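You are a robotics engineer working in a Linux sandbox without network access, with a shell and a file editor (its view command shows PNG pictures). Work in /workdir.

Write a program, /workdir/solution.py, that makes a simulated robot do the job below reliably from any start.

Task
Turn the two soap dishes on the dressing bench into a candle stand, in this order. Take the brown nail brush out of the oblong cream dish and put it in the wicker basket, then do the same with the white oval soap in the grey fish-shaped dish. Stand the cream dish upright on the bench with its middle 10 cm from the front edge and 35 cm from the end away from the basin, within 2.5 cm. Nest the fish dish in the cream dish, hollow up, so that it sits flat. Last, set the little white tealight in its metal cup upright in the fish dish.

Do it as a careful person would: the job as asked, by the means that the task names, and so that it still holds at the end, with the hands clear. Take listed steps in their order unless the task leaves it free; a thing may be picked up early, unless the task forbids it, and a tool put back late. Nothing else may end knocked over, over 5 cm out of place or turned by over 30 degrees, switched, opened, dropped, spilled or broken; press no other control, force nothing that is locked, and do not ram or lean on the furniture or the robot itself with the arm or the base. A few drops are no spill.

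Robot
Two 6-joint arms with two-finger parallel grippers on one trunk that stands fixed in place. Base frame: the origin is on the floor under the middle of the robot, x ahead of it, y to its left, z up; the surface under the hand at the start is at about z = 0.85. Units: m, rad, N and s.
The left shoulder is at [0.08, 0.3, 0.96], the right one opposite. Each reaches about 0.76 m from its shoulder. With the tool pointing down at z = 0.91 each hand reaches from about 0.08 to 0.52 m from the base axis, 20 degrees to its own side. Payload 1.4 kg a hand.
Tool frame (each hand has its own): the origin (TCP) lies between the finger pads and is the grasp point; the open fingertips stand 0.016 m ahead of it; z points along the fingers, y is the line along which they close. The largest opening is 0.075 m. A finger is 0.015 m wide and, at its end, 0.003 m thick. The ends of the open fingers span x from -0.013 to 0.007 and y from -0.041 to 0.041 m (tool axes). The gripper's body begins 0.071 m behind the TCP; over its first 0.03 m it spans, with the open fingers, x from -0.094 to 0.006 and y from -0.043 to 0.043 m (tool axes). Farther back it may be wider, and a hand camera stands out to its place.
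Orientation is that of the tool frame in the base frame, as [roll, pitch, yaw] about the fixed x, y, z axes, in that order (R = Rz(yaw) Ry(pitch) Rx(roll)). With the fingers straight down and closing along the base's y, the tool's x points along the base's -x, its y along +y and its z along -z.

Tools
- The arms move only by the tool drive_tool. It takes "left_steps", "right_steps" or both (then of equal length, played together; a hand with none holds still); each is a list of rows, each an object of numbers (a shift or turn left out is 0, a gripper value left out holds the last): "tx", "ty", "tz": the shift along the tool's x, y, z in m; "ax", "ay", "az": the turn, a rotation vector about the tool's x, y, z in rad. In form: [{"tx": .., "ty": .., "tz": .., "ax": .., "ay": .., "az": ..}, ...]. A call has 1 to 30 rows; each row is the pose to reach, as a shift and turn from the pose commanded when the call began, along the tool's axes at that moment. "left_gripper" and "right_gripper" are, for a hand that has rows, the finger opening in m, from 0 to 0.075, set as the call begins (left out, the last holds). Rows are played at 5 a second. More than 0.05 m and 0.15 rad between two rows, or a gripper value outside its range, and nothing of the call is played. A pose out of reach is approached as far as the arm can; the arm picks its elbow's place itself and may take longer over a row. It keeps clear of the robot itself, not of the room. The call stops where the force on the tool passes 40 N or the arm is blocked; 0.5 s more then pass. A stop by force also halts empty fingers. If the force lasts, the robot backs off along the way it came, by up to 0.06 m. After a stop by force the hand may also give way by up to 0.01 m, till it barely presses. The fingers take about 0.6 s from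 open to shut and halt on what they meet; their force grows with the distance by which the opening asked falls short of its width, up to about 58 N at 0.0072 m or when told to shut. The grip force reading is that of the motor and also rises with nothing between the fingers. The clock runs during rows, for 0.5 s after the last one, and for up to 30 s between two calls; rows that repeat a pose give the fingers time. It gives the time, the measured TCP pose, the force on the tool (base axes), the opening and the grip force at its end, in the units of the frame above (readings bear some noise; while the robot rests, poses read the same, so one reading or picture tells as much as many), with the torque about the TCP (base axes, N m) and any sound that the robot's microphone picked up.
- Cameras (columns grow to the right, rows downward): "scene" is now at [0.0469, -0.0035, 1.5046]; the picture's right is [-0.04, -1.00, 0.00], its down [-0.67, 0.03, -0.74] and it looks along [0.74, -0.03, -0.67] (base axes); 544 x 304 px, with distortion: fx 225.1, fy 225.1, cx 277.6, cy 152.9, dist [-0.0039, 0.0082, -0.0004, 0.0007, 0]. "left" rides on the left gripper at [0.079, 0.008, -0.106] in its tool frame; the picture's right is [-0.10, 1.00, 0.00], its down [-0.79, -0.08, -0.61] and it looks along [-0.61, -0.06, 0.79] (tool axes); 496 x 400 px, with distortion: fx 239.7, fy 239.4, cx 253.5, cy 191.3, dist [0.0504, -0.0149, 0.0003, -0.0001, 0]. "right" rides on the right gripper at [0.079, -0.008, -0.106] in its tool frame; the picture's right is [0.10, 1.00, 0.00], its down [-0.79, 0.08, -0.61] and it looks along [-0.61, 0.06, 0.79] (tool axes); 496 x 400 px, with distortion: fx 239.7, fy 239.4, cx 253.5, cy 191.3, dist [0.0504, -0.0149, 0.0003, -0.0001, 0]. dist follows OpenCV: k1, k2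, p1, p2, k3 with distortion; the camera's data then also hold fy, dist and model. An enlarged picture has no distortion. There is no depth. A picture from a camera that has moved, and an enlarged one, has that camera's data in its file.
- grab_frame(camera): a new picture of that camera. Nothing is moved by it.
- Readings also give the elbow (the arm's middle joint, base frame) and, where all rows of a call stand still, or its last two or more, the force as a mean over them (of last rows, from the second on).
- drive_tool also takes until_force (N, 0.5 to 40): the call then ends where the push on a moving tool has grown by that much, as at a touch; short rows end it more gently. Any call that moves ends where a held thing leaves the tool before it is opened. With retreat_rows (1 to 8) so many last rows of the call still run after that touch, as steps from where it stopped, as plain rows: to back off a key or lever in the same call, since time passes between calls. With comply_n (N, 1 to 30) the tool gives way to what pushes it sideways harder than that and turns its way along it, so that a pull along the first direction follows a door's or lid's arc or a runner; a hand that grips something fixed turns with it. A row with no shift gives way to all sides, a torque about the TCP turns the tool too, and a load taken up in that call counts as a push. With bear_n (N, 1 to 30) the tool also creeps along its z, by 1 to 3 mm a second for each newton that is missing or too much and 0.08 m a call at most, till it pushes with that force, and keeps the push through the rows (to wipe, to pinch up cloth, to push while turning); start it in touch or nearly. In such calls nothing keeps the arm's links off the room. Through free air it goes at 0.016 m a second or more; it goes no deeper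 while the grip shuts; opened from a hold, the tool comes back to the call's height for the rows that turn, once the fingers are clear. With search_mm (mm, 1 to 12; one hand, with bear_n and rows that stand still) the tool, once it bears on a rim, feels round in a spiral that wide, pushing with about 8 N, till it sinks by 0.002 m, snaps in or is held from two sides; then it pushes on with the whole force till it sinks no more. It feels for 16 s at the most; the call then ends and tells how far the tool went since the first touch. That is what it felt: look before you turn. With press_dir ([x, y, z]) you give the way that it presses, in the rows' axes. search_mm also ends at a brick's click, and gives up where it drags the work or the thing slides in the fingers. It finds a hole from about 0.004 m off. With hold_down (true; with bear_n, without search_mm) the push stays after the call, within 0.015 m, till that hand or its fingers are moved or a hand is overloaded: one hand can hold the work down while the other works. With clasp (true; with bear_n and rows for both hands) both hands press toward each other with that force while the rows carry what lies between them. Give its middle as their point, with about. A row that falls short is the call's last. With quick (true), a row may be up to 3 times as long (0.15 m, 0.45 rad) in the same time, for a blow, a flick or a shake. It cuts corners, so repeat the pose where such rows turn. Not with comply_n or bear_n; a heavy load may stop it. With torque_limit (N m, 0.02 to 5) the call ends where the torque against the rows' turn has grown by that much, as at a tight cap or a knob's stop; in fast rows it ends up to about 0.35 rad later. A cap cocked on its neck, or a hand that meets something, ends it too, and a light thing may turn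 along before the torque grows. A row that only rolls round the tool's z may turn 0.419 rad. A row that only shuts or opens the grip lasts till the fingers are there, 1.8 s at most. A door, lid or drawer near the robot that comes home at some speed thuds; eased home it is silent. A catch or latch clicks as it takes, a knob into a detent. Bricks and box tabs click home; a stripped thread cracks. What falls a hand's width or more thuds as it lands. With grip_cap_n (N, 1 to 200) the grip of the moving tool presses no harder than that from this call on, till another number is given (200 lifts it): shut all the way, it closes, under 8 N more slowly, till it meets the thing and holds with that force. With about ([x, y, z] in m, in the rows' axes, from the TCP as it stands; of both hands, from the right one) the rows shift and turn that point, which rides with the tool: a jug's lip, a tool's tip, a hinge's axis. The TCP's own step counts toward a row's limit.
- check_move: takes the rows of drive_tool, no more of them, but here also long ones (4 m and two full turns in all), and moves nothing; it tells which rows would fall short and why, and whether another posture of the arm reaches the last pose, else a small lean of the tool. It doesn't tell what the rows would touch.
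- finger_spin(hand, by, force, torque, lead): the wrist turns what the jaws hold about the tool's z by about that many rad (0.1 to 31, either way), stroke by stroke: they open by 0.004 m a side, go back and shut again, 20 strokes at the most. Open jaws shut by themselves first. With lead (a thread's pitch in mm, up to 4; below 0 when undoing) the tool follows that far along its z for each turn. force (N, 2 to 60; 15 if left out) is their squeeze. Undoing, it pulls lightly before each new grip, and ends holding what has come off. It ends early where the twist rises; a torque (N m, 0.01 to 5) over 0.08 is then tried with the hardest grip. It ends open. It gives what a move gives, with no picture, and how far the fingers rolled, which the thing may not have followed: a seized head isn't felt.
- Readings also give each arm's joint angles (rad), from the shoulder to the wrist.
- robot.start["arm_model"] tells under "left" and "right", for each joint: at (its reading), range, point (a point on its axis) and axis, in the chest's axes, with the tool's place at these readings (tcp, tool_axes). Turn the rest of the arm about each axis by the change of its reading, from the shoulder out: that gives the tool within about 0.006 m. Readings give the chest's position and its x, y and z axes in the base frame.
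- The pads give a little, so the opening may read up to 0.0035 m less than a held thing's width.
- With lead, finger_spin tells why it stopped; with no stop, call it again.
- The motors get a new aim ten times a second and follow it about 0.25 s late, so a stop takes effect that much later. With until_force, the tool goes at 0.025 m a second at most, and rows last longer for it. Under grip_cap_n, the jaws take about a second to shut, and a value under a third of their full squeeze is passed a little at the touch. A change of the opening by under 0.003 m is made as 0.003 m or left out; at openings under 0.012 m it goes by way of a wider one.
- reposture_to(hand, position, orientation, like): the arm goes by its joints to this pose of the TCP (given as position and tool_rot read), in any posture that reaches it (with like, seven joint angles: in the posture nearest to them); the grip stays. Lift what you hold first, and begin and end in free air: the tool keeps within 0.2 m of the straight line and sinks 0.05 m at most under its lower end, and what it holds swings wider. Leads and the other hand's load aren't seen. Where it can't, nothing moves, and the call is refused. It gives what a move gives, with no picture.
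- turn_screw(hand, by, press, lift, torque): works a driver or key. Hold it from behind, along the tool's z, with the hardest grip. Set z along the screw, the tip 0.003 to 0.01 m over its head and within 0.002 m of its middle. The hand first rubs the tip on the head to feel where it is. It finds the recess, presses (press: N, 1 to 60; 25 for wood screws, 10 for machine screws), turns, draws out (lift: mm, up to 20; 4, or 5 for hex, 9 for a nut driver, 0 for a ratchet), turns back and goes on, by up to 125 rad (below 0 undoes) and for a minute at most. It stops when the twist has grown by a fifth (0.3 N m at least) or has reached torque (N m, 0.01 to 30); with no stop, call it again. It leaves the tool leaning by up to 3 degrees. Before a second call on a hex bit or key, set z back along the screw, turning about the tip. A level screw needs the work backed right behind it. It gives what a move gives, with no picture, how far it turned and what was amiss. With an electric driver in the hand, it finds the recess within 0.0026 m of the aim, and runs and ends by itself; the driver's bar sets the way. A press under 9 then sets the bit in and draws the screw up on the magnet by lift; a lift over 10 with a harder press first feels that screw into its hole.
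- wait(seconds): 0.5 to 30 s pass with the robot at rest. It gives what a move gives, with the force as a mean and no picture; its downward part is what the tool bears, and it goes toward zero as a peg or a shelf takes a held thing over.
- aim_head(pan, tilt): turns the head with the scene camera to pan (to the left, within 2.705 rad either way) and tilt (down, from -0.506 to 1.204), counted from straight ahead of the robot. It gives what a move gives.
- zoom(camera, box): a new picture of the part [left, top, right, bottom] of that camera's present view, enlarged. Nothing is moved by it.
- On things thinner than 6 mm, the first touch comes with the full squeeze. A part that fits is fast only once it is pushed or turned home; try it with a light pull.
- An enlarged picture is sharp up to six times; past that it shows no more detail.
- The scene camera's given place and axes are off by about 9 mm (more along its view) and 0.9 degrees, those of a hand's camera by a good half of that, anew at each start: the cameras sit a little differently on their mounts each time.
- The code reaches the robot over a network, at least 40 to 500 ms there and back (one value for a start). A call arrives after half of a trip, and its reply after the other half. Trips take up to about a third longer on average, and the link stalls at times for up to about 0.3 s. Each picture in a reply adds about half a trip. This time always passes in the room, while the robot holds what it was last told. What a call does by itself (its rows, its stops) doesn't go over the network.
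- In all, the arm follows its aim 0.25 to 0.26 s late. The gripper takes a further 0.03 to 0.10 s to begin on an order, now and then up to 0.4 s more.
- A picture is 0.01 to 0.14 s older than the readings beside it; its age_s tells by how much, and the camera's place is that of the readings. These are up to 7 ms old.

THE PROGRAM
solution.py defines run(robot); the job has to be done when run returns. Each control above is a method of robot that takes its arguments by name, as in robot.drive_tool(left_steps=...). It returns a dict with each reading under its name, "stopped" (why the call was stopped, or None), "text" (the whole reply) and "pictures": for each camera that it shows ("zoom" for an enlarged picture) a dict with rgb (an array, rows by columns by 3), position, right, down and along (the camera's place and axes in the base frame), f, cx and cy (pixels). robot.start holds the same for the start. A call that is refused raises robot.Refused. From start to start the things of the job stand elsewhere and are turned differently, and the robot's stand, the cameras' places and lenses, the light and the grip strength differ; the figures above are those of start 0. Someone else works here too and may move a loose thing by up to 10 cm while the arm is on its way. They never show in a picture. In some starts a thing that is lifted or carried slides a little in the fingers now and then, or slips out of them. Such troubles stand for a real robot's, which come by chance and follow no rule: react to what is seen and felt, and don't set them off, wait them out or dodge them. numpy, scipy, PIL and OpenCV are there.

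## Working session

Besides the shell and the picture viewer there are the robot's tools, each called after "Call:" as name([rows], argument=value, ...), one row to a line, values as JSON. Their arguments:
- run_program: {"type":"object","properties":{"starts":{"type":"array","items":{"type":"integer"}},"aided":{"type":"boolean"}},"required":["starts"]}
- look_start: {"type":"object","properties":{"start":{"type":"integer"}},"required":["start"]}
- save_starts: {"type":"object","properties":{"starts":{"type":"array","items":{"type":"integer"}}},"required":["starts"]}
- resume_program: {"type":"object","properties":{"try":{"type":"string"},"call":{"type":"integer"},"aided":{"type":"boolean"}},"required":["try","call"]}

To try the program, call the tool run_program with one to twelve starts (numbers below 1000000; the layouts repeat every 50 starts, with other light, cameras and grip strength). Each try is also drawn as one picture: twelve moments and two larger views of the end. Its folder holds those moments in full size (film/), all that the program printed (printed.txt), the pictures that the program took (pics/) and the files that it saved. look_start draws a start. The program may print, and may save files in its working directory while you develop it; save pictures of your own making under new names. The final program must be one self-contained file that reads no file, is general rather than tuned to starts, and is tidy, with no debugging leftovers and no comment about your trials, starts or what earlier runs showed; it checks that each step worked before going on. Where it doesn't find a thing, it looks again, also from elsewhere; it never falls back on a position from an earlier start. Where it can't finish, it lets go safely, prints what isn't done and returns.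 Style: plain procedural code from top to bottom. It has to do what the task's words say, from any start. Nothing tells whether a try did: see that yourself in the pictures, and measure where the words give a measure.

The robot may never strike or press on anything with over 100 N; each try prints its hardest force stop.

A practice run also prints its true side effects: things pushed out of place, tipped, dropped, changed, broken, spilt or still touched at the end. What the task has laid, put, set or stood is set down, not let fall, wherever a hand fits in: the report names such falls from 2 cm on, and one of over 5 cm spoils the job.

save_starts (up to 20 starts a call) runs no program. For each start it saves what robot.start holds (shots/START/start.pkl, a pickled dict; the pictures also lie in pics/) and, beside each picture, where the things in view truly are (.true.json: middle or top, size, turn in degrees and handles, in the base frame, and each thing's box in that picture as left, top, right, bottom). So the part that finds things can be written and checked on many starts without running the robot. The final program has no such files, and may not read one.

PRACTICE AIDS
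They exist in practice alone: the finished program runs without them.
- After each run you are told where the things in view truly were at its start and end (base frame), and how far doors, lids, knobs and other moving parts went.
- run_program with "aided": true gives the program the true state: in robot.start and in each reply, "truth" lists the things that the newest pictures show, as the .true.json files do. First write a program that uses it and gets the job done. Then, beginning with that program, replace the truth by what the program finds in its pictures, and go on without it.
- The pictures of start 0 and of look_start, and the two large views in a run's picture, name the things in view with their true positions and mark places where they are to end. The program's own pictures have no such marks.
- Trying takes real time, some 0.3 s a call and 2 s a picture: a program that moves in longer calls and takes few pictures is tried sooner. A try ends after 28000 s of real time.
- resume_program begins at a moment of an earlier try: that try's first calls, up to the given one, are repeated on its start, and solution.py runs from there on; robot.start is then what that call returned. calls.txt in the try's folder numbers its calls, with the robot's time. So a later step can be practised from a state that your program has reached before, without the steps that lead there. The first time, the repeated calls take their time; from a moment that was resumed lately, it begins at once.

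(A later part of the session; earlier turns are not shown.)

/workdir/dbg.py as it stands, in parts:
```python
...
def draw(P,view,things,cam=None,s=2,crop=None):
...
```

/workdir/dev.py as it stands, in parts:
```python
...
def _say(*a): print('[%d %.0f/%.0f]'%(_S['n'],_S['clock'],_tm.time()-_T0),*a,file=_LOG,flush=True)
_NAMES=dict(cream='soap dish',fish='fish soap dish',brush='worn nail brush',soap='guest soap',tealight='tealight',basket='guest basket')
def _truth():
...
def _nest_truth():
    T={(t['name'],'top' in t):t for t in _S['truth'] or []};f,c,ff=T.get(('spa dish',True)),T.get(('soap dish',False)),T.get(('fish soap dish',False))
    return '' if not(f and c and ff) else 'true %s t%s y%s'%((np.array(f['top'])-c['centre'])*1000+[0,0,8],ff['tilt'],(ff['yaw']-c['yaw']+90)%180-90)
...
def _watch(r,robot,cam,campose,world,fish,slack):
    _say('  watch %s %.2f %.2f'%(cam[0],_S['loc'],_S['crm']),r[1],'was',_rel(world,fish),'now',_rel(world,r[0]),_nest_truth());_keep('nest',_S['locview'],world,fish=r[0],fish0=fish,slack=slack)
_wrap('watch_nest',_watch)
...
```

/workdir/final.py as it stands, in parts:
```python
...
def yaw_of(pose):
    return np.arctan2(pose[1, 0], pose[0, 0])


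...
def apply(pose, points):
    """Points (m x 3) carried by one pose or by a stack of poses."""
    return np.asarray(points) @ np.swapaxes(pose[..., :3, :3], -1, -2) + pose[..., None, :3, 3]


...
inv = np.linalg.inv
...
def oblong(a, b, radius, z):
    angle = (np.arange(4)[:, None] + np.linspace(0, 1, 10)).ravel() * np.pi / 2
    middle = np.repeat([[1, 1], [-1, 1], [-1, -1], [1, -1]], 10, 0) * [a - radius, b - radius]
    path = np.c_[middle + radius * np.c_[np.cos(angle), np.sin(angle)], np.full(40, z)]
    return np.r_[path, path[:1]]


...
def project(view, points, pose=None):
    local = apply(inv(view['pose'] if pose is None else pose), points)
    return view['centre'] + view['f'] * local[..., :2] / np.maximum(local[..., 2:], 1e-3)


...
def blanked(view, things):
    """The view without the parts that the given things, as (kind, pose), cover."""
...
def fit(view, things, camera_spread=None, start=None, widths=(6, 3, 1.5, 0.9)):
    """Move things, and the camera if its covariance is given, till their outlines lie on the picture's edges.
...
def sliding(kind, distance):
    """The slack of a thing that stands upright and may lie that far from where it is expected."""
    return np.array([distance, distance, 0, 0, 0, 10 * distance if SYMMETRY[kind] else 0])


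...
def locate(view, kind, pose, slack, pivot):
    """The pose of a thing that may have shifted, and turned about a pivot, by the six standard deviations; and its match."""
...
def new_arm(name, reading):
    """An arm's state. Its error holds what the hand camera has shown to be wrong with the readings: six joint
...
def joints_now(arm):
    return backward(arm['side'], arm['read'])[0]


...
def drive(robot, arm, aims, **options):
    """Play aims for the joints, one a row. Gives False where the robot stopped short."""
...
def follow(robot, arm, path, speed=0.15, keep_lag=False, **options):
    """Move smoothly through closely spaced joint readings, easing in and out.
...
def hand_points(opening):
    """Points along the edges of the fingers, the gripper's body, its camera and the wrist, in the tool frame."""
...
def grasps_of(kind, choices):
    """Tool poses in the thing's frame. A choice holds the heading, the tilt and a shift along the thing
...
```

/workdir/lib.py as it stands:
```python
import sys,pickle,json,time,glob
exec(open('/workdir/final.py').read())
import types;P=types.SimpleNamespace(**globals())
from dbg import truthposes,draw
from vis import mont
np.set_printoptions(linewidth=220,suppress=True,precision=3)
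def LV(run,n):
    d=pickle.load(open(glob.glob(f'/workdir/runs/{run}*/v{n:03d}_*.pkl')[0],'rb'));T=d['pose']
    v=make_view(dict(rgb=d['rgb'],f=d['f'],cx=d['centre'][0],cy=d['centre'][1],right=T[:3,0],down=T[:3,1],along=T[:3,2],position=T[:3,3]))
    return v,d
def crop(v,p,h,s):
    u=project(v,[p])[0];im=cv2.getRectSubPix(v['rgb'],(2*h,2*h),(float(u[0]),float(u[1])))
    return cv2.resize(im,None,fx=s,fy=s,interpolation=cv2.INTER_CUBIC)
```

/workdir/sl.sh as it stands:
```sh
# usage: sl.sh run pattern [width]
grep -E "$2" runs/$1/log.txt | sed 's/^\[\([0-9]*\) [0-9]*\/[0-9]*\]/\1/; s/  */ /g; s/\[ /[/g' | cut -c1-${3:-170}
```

```bash
cd /workdir; for s in 358 323 337 330; do echo == $s; sh sl.sh 029_start$s 'watch|PUT F|!!|Trace|Error' 150 | sed 's/watch //' | head -7; done
```

```text
== 358
120 s 0.74 0.79 True was [-0.4 3.9 21.4] [1.3 -0.3 0.7] now [-1. 0.8 21. ] [1.3 0.5 -0.2] true [0. 0. 19.] t0 y0.0
121 r 0.75 0.46 True was [-1. 0.8 21. ] [1.3 0.5 -0.2] now [0.6 1.3 18.7] [1.7 0.2 -0.3] true [0. 0. 19.] t0 y0.0
127 r 0.70 0.20 False was [-0.1 5.2 14.2] [1.6 0.8 0.6] now [-0.6 5.6 16.1] [1.4 1.1 0.6] true [-1. 2. 15.] t1 y1.0
129 PUT FAILED 0.0034
168 s 0.71 0.80 True was [0.8 1.9 22.4] [0.8 -0.4 0.5] now [0.5 0. 22.3] [0.9 0.1 0.6] true [2. -1. 20.] t0 y0.0
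169 r 0.77 0.54 True was [0.5 0. 22.3] [0.9 0.1 0.6] now [1.8 0.6 20.2] [1.6 0.1 0.6] true [2. -1. 20.] t0 y0.0
179 r 0.74 0.36 False was [-0.4 2.8 14.7] [1.6 0.5 0.6] now [-0.4 3.1 14.7] [1.9 0.4 0.7] true [0. 0. 16.] t0 y0.0
== 323
117 s 0.69 0.75 True was [0.3 0.1 20. ] [0.5 -0.2 -0. ] now [-1.2 -2.3 19.3] [0.6 0.4 0.2] true [1. -3. 18.] t0 y-1.0
118 r 0.74 0.25 False was [-1.2 -2.3 19.3] [0.6 0.4 0.2] now [0.7 -1.8 16.5] [1.1 -0.8 0.9] true [1. -3. 18.] t0 y-1.0
121 PUT FAILED 0.0033
163 s 0.68 0.76 True was [1.2 -6.4 21. ] [-1. -0.1 -3.8] now [0.4 -3.6 20.5] [-1. 0.9 -3.1] true [1. -4. 21.] t2 y-2.0
164 l 0.60 0.21 False was [0.4 -3.6 20.5] [-1. 0.9 -3.1] now [2. -4.6 23.9] [-2.9 0.7 -3.3] true [1. -4. 21.] t2 y-2.0
168 PUT FAILED 0.0036
198 !! drive_tool stopped in row 4 (left hand): the held thing left the tool; the commanded pose is now the measured one []
== 337
120 s 0.77 0.74 True was [1.2 0.7 18.2] [0.3 0.2 -0.1] now [-0.3 -1.5 17.6] [0.5 0.1 -0.1] true [0. -2. 17.] t0 y-2.0
121 r 0.77 0.23 False was [-0.3 -1.5 17.6] [0.5 0.1 -0.1] now [0.7 -1.2 16.3] [1.2 -0.2 0.1] true [0. -3. 17.] t0 y-2.0
123 PUT FAILED 0.0035
164 s 0.77 0.77 True was [-0.9 -2.4 17.7] [-0.7 -0. -1.2] now [-1.8 -0.9 17.2] [-0.4 0.5 -1.4] true [-1. -1. 16.] t1 y-1.0
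165 l 0.67 0.36 False was [-1.8 -0.9 17.2] [-0.4 0.5 -1.4] now [0.5 -1.4 15.1] [-1.4 -0.5 -2. ] true [-1. -1. 16.] t1 y-1.0
169 PUT FAILED 0.0035
208 s 0.77 0.79 True was [-0.8 -2.9 17.7] [-0.9 -0.2 -1. ] now [-1.7 -1.5 17.2] [-0.8 0.3 -1. ] true [0. -1. 15.] t1 y-1.0
== 330
121 !! drive_tool stopped in row 4 (left hand): the held thing left the tool; the commanded pose is now the measured one []
121 PUT FAILED 0.0
154 s 0.75 0.65 True was [-1.3 -0.2 21. ] [0.3 0.3 -0.6] now [-2.5 -2.7 19.8] [0.4 0.2 0. ] true [-1. -4. 19.] t1 y-2.0
155 r 0.74 0.33 False was [-2.5 -2.7 19.8] [0.4 0.2 0. ] now [-1.2 -2.1 18.2] [1.1 0.5 0.2] true [-1. -4. 19.] t1 y-2.0
158 PUT FAILED 0.0036
196 s 0.75 0.79 True was [-1.1 -0.5 21.1] [0.2 0.1 0. ] now [-1.7 -2.1 20.5] [0.6 0.1 0.4] true [-1. -2. 20.] t0 y1.0
197 r 0.71 0.43 False was [-1.7 -2.1 20.5] [0.6 0.1 0.4] now [-0.4 -1.4 19.8] [1.4 -0.2 0.4] true [-1. -2. 20.] t0 y1.0
```

```bash
cd /workdir && export OMP_NUM_THREADS=1 && ls runs/029_start358/*nest* runs/029_start337/*nest* runs/029_start323/*nest* runs/029_start330/*nest* | sed 's/runs.029_start//' | tr '\n' ' '
```

```text
323/v117_nest.pkl 323/v118_nest.pkl 323/v163_nest.pkl 323/v164_nest.pkl 323/v237_nest.pkl 323/v238_nest.pkl 330/v154_nest.pkl 330/v155_nest.pkl 330/v196_nest.pkl 330/v197_nest.pkl 330/v240_nest.pkl 330/v241_nest.pkl 330/v251_nest.pkl 330/v259_nest.pkl 330/v263_nest.pkl 330/v266_nest.pkl 337/v120_nest.pkl 337/v121_nest.pkl 337/v164_nest.pkl 337/v165_nest.pkl 337/v208_nest.pkl 337/v209_nest.pkl 337/v253_nest.pkl 337/v254_nest.pkl 337/v263_nest.pkl 358/v120_nest.pkl 358/v121_nest.pkl 358/v127_nest.pkl 358/v168_nest.pkl 358/v169_nest.pkl 358/v179_nest.pkl 358/v220_nest.pkl 358/v221_nest.pkl 358/v262_nest.pkl 358/v263_nest.pkl 
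```

```bash
cd /workdir && export OMP_NUM_THREADS=1 && cat > t29.py <<'E'
from lib import *
ims=[]
for run,n in (('029_start358',121),('029_start358',127),('029_start323',118),('029_start323',164),('029_start337',165),('029_start330',155)):
    v,d=LV(run,n);F=d['fish'];C=d['world']['cream']
    vb=blanked(v,[('fish',F)])
    im=draw(P,vb,[('cream',C)],s=1)
    ims.append(np.vstack([v['rgb'][110:300],im[110:300]]))
cv2.imwrite('o.png',np.vstack([np.hstack(ims[:3]),np.hstack(ims[3:])])[...,::-1])
E
python3 t29.py
```

```text
(no output)
```

View /workdir/o.png

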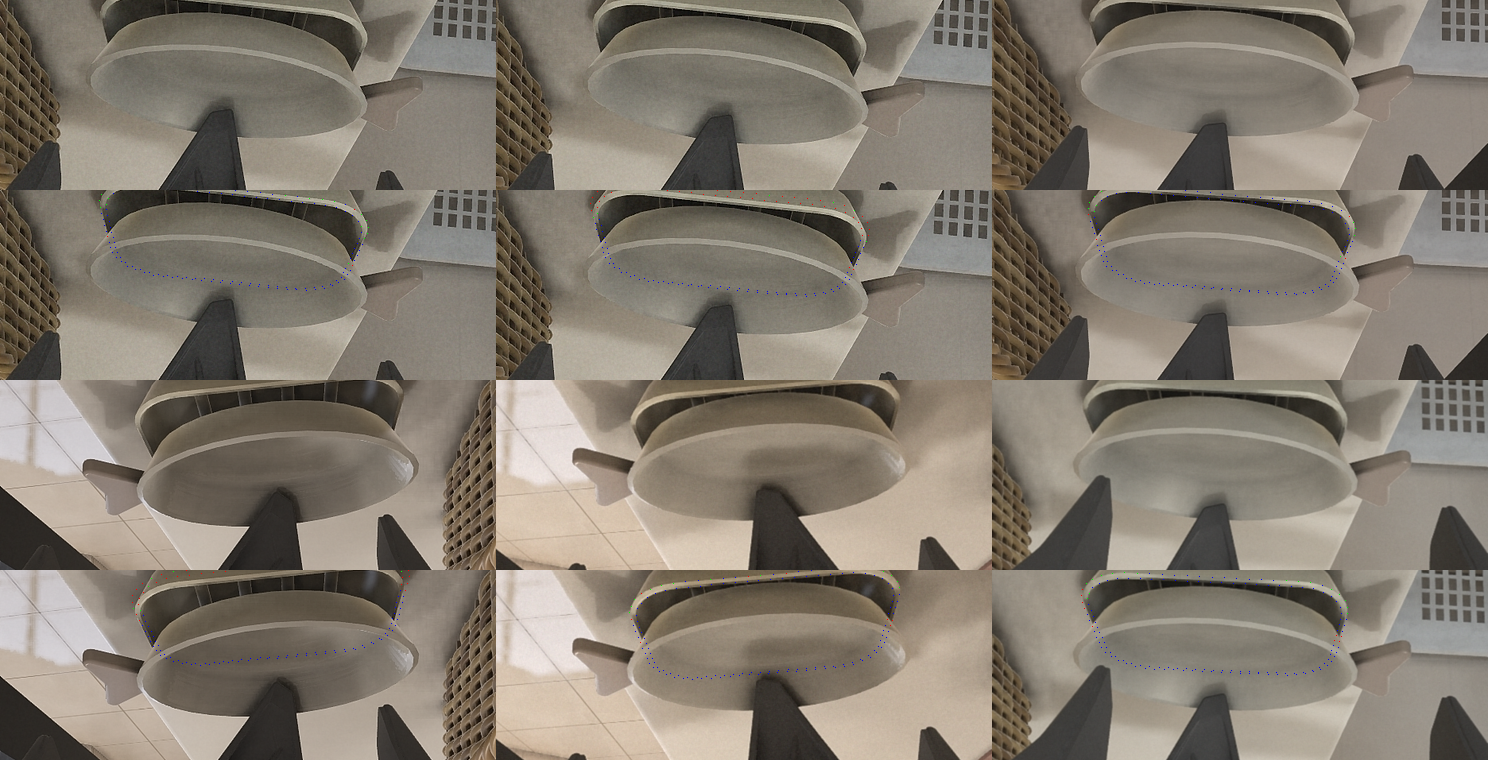

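```bash
cd /workdir && export OMP_NUM_THREADS=1 && cat > t31.py <<'E'
from lib import *
import re
np.set_printoptions(precision=1)
def truth(d):
    T={(t['name'],'top' in t):t for t in d['truth']};f,c,ff=T.get(('spa dish',True)),T.get(('soap dish',False)),T.get(('fish soap dish',False))
    return (np.array(f['top'])-c['centre'])*1000+[0,0,8],ff['tilt'],(ff['yaw']-c['yaw']+90)%180-90
def rel(C,F):
    r=Rotation.from_matrix(F[:3,:3]).as_euler('xyz',degrees=True);r[2]=(r[2]-np.degrees(yaw_of(C))+90)%180-90
    return (F[:3,3]-C[:3,3])*1000,r
ims=[]
for f in sorted(glob.glob('runs/%s*/v*_nest.pkl'%sys.argv[1])):
    run=f.split('/')[1];n=int(f.split('/')[2][1:4]);v,d=LV(run,n)
    if v['rgb'].shape[0]!=400: continue
    v['free'][:200]=1;C=d['world']['cream'];F=d['fish0']
    out=[]
    for mode in (0,1):
        if mode==0:
            (_,c),[(m,_)],_=fit(blanked(v,[('fish',F)]),[('cream',C,sliding('cream',0.003))]);cam=C@inv(c)@v['pose']
        else:
            (cam,_),[(m,_)],_=fit(blanked(v,[('fish',F)]),[('cream',C,sliding('cream',0.003))],np.diag(np.repeat([0.002,0.004],3)**2));
            P_,[(m,_)],_=fit(blanked(v,[('fish',F)]),[('cream',C,sliding('cream',0.003))],np.diag(np.repeat([0.003,0.006],3)**2));cam=C@inv(P_[1])@P_[0]
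        w=dict(v,pose=cam);F2,m2=locate(w,'fish',F,np.array([0.002,0.0005,0.002,0.01,0.01,0.01]),apply(F,[[0,0,0.029]])[0])
        out+=['%.2f %.2f'%(m,m2),*rel(C,F2)]
    print(run[-3:],n,re.sub(r' +',' ',' '.join(map(str,out+['T',*truth(d)]))).replace('[ ','['))
    im=draw(P,blanked(w,[('fish',F2)]),[('cream',C)],s=2)
    im2=draw(P,w,[('fish',F2)],s=2);im[im2.astype(int).std(2)>80]=im2[im2.astype(int).std(2)>80]
    ims.append(im[140:560,130:900])
cv2.imwrite('o.png',np.vstack([np.hstack([ims[0],ims[1]]),np.hstack([ims[4],ims[-3]])])[...,::-1])
E
python3 t31.py 029
```

```text
Traceback (most recent call last):
  File "/workdir/t31.py", line 28, in <module>
    cv2.imwrite('o.png',np.vstack([np.hstack([ims[0],ims[1]]),np.hstack([ims[4],ims[-3]])])[...,::-1])
                                              ~~~^^^
IndexError: list index out of range
```

View /workdir/o.png

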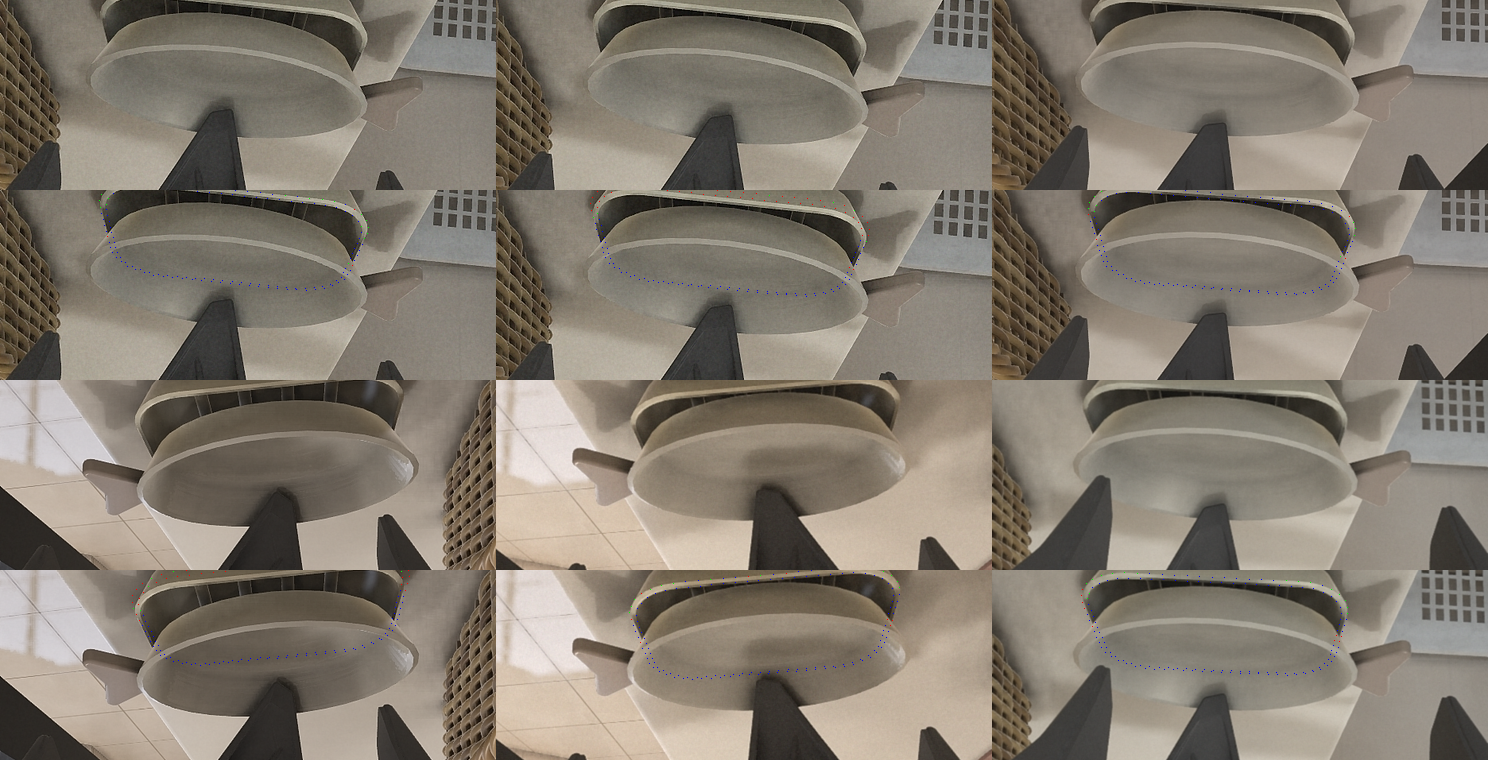

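```bash
cd /workdir && export OMP_NUM_THREADS=1 && python3 -c "
from lib import *
for n in (120,121): v,d=LV('029_start358',n);print(v['rgb'].shape,v['f'],v['centre'])"; sed -i "s/if v\['rgb'\].shape\[0\]!=400: continue/if v['pose'][2,3]>1.3: continue/; s/v\['free'\]\[:200\]=1/v['free'][:len(v['free'])\/\/2]=1/" t31.py; python3 t31.py 029
```

```text
(307, 544, 3) 1079.4 [373.8 176. ]
(394, 496, 3) 661.4 [245.2 323.3]
323 118 0.66 0.72 [1. -1.6 16.9] [1.1 -0.4 0.8] 0.65 0.73 [0.9 -1.8 17.2] [1.2 -0.5 0.8] T [1. -3. 18.] 0 -1.0
323 164 0.69 0.72 [1.3 -5. 20.6] [-3.7 0.5 -2.9] 0.77 0.71 [1.2 -5.3 19.8] [-3.4 0.6 -2.9] T [1. -4. 21.] 2 -2.0
323 238 0.72 0.72 [3.6 -0.4 17.7] [-0.6 0.1 -1.5] 0.71 0.72 [3.9 -0.1 18. ] [-0.7 0.1 -1.5] T [3. 0. 18.] 1 -1.0
330 155 0.59 0.71 [-1. -2.1 18.2] [1.1 0.5 0.2] 0.59 0.72 [-1. -2.2 18.2] [1. 0.5 0.2] T [-1. -4. 19.] 1 -2.0
330 197 0.63 0.67 [-0.5 -1.3 19.8] [1.4 -0.2 0.5] 0.64 0.67 [-0.5 -1.2 19.5] [1.3 -0.2 0.4] T [-1. -2. 20.] 0 1.0
330 241 0.69 0.67 [0.2 0.7 18.8] [1.4 -0.4 -0.1] 0.69 0.68 [0.2 0.6 18.8] [1.3 -0.4 -0.1] T [0. 0. 19.] 0 0.0
330 251 0.67 0.68 [-0.3 3.9 15.1] [0.9 0.3 0.9] 0.67 0.68 [-0.2 3.9 15. ] [0.9 0.3 0.9] T [-1. 2. 16.] 1 1.0
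330 259 0.66 0.68 [-0.8 6. 14.3] [1.7 0.5 1.2] 0.66 0.68 [-0.7 6. 14.3] [1.7 0.4 1.1] T [-1. 3. 16.] 1 1.0
330 263 0.67 0.67 [1. 1. 17.] [0.8 0.2 0.4] 0.66 0.67 [1. 1. 16.8] [0.7 0.2 0.4] T [1. -1. 17.] 1 0.0
330 266 0.67 0.71 [0. 2.1 14.4] [1.6 0.5 0.5] 0.67 0.71 [0. 2.1 14.3] [1.5 0.4 0.5] T [-1. 0. 15.] 1 0.0
337 121 0.65 0.76 [0.7 -1.2 16.3] [1.2 -0.1 -0. ] 0.66 0.75 [0.7 -1.1 16.1] [1.1 -0.1 -0. ] T [0. -3. 17.] 0 -2.0
337 165 0.69 0.68 [0.3 -1.2 15.1] [-1.4 -0.4 -1.9] 0.74 0.68 [0.4 -1.6 14.5] [-1.2 -0.3 -2. ] T [-1. -1. 16.] 1 -1.0
337 209 0.66 0.71 [0.6 -2.2 15.1] [-2.2 -0.7 -1.4] 0.72 0.70 [0.6 -2.5 14.2] [-1.9 -0.6 -1.6] T [0. -1. 15.] 1 -1.0
337 254 0.67 0.69 [1.8 1.3 19.6] [-0.2 -0.9 1.3] 0.73 0.73 [1.4 1.4 19.9] [-0.1 -0.9 1. ] T [1. 1. 21.] 1 2.0
337 263 0.69 0.75 [-2.1 5.5 14.2] [0.8 0.1 1. ] 0.76 0.75 [-2.4 5. 14.9] [1. 0.3 1.2] T [-3. 3. 16.] 1 1.0
358 121 0.72 0.76 [0.7 1.3 18.6] [1.7 0.2 -0.2] 0.72 0.75 [0.6 1.4 18.4] [1.5 0.2 -0.2] T [0. 0. 19.] 0 0.0
358 127 0.71 0.70 [-0.6 5.1 14.1] [1.9 0.8 0.7] 0.76 0.72 [-0.8 5. 13.6] [1.6 0.8 0.2] T [-1. 2. 15.] 1 1.0
358 169 0.70 0.78 [1.8 0.6 20.1] [1.6 0.1 0.7] 0.71 0.78 [1.8 0.5 20.1] [1.5 0. 0.7] T [2. -1. 20.] 0 0.0
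358 179 0.73 0.73 [-0.5 3.1 14.7] [1.9 0.3 0.7] 0.74 0.72 [-0.5 3. 14.5] [1.7 0.4 0.7] T [0. 0. 16.] 0 0.0
358 221 0.72 0.74 [1.6 0.3 18.1] [1.2 0. 0.4] 0.73 0.75 [1.6 0.3 18.2] [1.2 -0. 0.3] T [2. -1. 19.] 0 0.0
358 263 0.72 0.72 [0.1 -1.5 18.9] [1.2 -0.4 -1. ] 0.72 0.73 [0.1 -1.5 18.8] [1.1 -0.4 -1. ] T [0. -2. 19.] 0 -1.0
```

View /workdir/o.png

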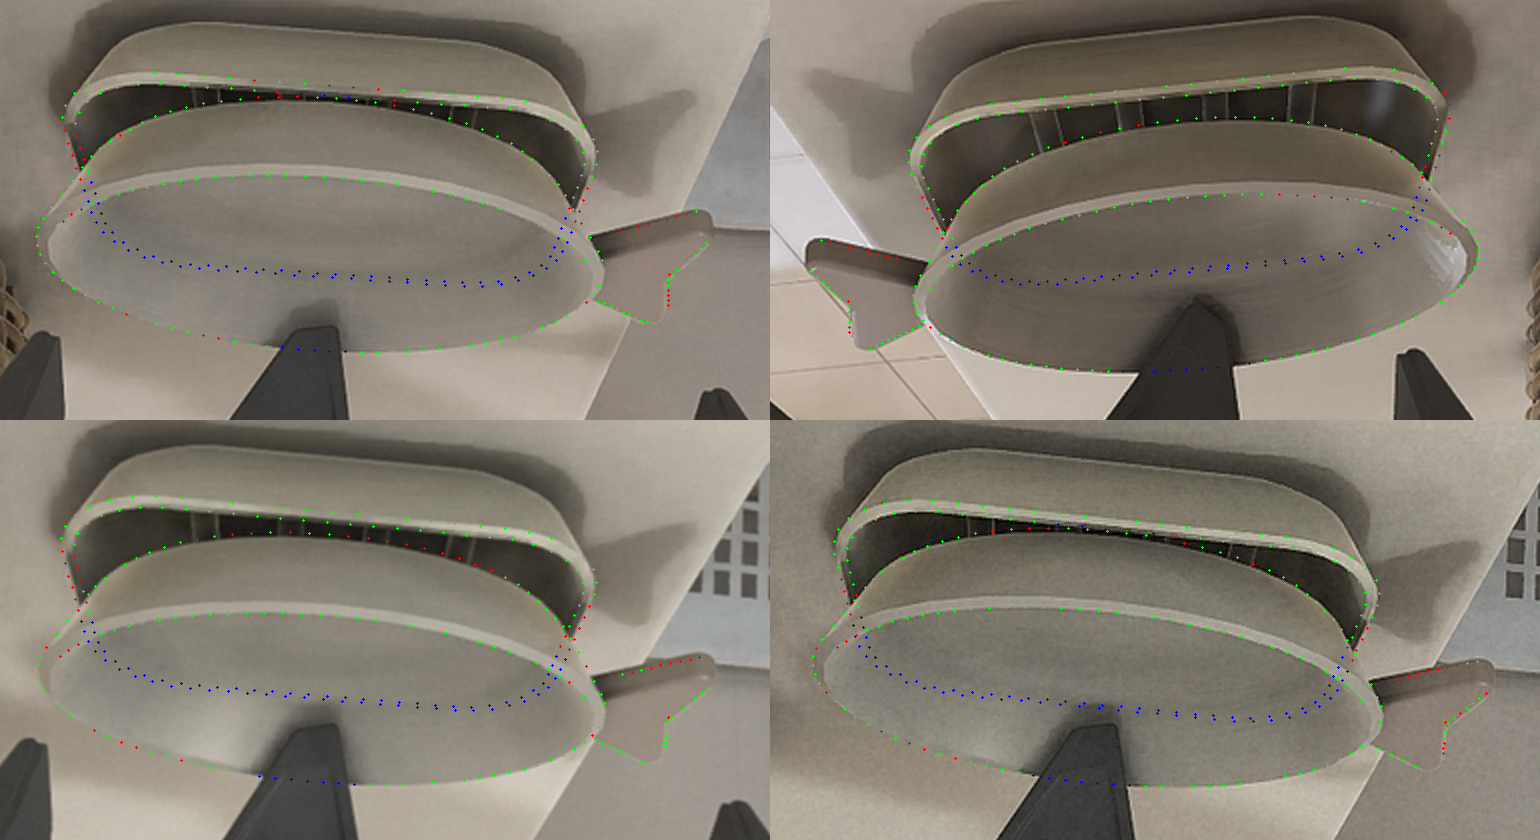

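```bash
cd /workdir && cat > e4.py <<'E'
def _run0(robot):
    arms = [new_arm(name, robot.start) for name in ('left', 'right')]
    arm=arms[0]
    q=np.radians([5,25,70,55,75.8,15])
    follow(robot,arm,np.linspace(joints_now(arm),q,15))
    for j in (1,2,3,4,0):
        aim=joints_now(arm);q0=aim.copy();drive(robot,arm,[aim]*2);out=[]
        for s in [1]*9+[-1]*16:
            aim=aim.copy();aim[j]+=s*np.radians(0.2 if j else 0.07);drive(robot,arm,[aim]*2)
            out.append(np.degrees(joints_now(arm)-q0))
        out=np.array(out)
        _say('J%d'%(j+1),' '.join('%.2f'%v for v in out[:,j]),'| others',' '.join('%.2f'%v for v in np.abs(np.delete(out,j,1)).max(0)))
E
cat final.py dev.py e4.py > solution.py; python3 -m py_compile solution.py
```

```text
(no output)
```

Call:
run_program(starts=[358], aided=true)

```text
start 358: the program ran to its end; ended at 136 s after 131 calls; force stops 0; side effects: none; picture: runs/030_start358/film.png
truly, at the start (base frame, m): worn nail brush middle [0.51, -0.08, 0.876], turned 180.0 degrees; guest basket top [0.7, 0.06, 0.858], turned -90.0 degrees; guest soap middle [0.51, 0.2, 0.871], turned -180.0 degrees; soap dish middle [0.51, -0.08, 0.862], turned 180.0 degrees; dressing bench top top [0.79, -0.36, 0.85], turned -180.0 degrees; fish soap dish middle [0.499, 0.2, 0.865], turned 180.0 degrees; soap dish top [0.51, -0.08, 0.86], turned 180.0 degrees; tealight middle [0.528, -0.283, 0.858], turned 124.0 degrees; spa dish top [0.51, 0.2, 0.854], turned 180.0 degrees; bench top left drawer middle [0.624, 0.171, 0.634], slid to 0.0 (shut 0.0, open 0.43); guest basket middle [0.7, 0.06, 0.9], turned -90.0 degrees; comb middle [0.79, -0.49, 0.852], turned 174.0 degrees; face cloth middle [0.839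, -0.266, 0.853], its own corners [[0.997, -0.111, 0.853], [0.695, -0.108, 0.853], [0.687, -0.412, 0.853], [0.989, -0.414, 0.853]], 100% lying open; linen cupboard left door middle [0.434, -0.205, 0.449], turned to 0.0 degrees (shut 0.0, open 100.0)
truly, at the end (base frame, m): worn nail brush middle [0.51, -0.08, 0.876], turned 180.0 degrees; guest basket top [0.7, 0.06, 0.858], turned -90.0 degrees; guest soap middle [0.51, 0.2, 0.871], turned -180.0 degrees; soap dish middle [0.51, -0.08, 0.862], turned 180.0 degrees; dressing bench top top [0.79, -0.36, 0.85], turned -180.0 degrees; fish soap dish middle [0.499, 0.2, 0.865], turned 180.0 degrees; soap dish top [0.51, -0.08, 0.86], turned 180.0 degrees; tealight middle [0.528, -0.283, 0.858], turned 124.0 degrees; spa dish top [0.51, 0.2, 0.854], turned 180.0 degrees; guest basket middle [0.7, 0.06, 0.9], turned -90.0 degrees; bench top left drawer middle [0.624, 0.171, 0.634], slid to 0.0 (shut 0.0, open 0.43); comb middle [0.79, -0.49, 0.852], turned 174.0 degrees; face cloth middle [0.839, -0.266, 0.853], its own corners [[0.997, -0.111, 0.853], [0.695, -0.108, 0.853], [0.687, -0.412, 0.853], [0.989, -0.414, 0.853]], 100% lying open; linen cupboard left door middle [0.434, -0.205, 0.449], turned to 0.0 degrees (shut 0.0, open 100.0)
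truly, parts that move: bench top left drawer slides from 0 (shut) to 430 (open) mm: 0 at the start, 0 to 0 on the way, 0 at the end; linen cupboard left door turns from 0 (shut) to 100 (open) degrees: 0 at the start, 0 to 0 on the way, 0 at the end
```

```bash
cd /workdir && cat runs/030_start358/log.txt | cut -c1-260
```

```text
[27 29/47] J2 0.16 0.10 0.12 0.17 0.08 0.36 0.89 0.93 1.50 1.37 1.37 1.33 1.37 1.36 1.31 1.07 1.01 0.97 0.75 0.68 0.26 0.13 0.08 -0.63 -0.65 | others 0.15 0.26 0.46 0.13 0.12
[53 56/94] J3 0.06 0.32 0.52 1.15 1.02 1.46 1.68 2.34 2.22 2.29 1.97 1.69 1.30 1.10 1.12 0.50 0.36 0.21 0.03 -0.07 -0.17 -0.84 -0.93 -1.33 -1.20 | others 0.07 0.11 0.42 0.15 0.11
[79 82/137] J4 0.24 0.26 0.65 0.67 0.69 1.28 1.28 1.79 1.81 1.83 1.52 1.43 1.44 1.02 0.99 0.67 0.67 0.67 0.11 0.11 -0.36 -0.36 -0.90 -0.74 -0.88 | others 0.12 0.12 0.48 0.17 0.16
[105 109/185] J5 0.02 0.28 0.28 0.54 0.51 0.71 0.68 1.23 1.27 1.27 1.21 1.11 1.10 0.87 0.96 0.48 0.50 0.51 0.34 0.34 -0.33 -0.36 -0.36 -0.80 -0.95 | others 0.11 0.12 0.42 0.36 0.25
[131 136/231] J1 0.09 0.09 0.13 0.16 0.18 0.18 0.20 0.29 0.42 0.38 0.38 0.30 0.27 0.27 0.27 0.17 0.17 0.13 0.11 0.10 0.10 -0.02 -0.02 -0.20 -0.21 | others 0.13 0.49 0.38 0.14 0.16
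[131 136/231] end 230s real cpu 1 MB 100
```

```bash
cd /workdir && export OMP_NUM_THREADS=1 && cat > t32.py <<'E'
exec(open('t31.py').read().split('ims=[]')[0])
R=[]
for f in sorted(sum((glob.glob('runs/%s*/v*_nest.pkl'%a) for a in sys.argv[1:]),[])):
    run=f.split('/')[1];n=int(f.split('/')[2][1:4]);v,d=LV(run,n)
    if v['pose'][2,3]>1.3: continue
    v['free'][:len(v['free'])//2]=1;C=d['world']['cream'];F=d['fish0'];row=[]
    (_,c),[(m,_)],_=fit(blanked(v,[('fish',F)]),[('cream',C,sliding('cream',0.003))]);w=dict(v,pose=C@inv(c)@v['pose'])
    for mode in (0,1):
        u=dict(w,free=w['free'].copy())
        if mode: cv2.fillConvexPoly(u['free'],cv2.convexHull(np.int32(project(w,apply(F,np.r_[oblong(0.015,0.034,0.004,0.014),oblong(0.015,0.034,0.004,0.03)]-[0.087,0,0])))),0)
        F2,m2=locate(u,'fish',F,np.array([0.002,0.0002,0.002,0.01,0.01,0.01]),apply(F,[[0,0,0.029]])[0])
        row+=[(rel(C,F2)[0]-truth(d)[0]),rel(C,F2)[1]]
    R.append(np.concatenate(row))
R=np.array(R);np.set_printoptions(precision=2);print(R.mean(0),R.std(0),sep='\n');print(np.round(R[:,6]-R[:,0],1))
E
python3 t32.py 029
```

```text
[ 0.38  1.05 -0.62  0.61  0.03  0.    0.23  1.04 -0.6   0.61  0.09 -0.09]
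[0.47 1.31 0.55 1.44 0.42 1.1  0.48 1.28 0.54 1.39 0.42 1.06]
[-0.3  0.1 -0.   0.  -0.1 -0.2 -0.2 -0.1 -0.2 -0.1  0.  -0.1 -0.1 -0.8 -0.3 -0.1  0.   0.1 -0.2 -0.3 -0.2]
```

```bash
cd /workdir && export OMP_NUM_THREADS=1 && python3 - <<'E'
from final import *
np.set_printoptions(precision=1,suppress=True)
for tilt in (0.2,0.44,0.7,0.9):
    g=grasps_of('fish',np.array([[0,tilt,1.0]]))[0]
    for op in (0.0035,0.0175,0.026):
        P=apply(g,hand_points(op));P=P[P[:,2]<0.03];o=P[P[:,1]>0.039];i=P[P[:,1]<=0.039]
        print(tilt,op,'outer',o[o[:,2].argmin()]*1000,'inner',i[i[:,2].argmin()]*1000 if len(i) else '')
E
```

```text
0.2 0.0035 outer [-4.5 43.  15. ] inner [-4.5 34.  18.3]
0.2 0.0175 outer [-4.5 49.6 12.6] inner [-4.5 27.4 20.7]
0.2 0.026 outer [-4.5 53.5 11.2] inner [-4.5 23.5 22.1]
0.44 0.0035 outer [-1.2 42.8 14.4] inner [-1.2 33.7 17.6]
0.44 0.0175 outer [-1.2 49.3 12. ] inner [-1.2 27.2 20. ]
0.44 0.026 outer [-1.2 53.3 10.5] inner [-1.2 23.2 21.5]
0.7 0.0035 outer [ 2.4 42.8 14.5] inner [ 2.4 33.8 17.8]
0.7 0.0175 outer [ 2.4 49.4 12.1] inner [ 2.4 27.2 20.2]
0.7 0.026 outer [ 2.4 53.3 10.7] inner [ 2.4 23.3 21.6]
0.9 0.0035 outer [ 5.  43.1 15.2] inner [ 5.  34.1 18.5]
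0.9 0.0175 outer [ 5.  49.6 12.8] inner [ 5.  27.5 20.9]
0.9 0.026 outer [ 5.  53.6 11.4] inner [ 5.  23.5 22.3]
```

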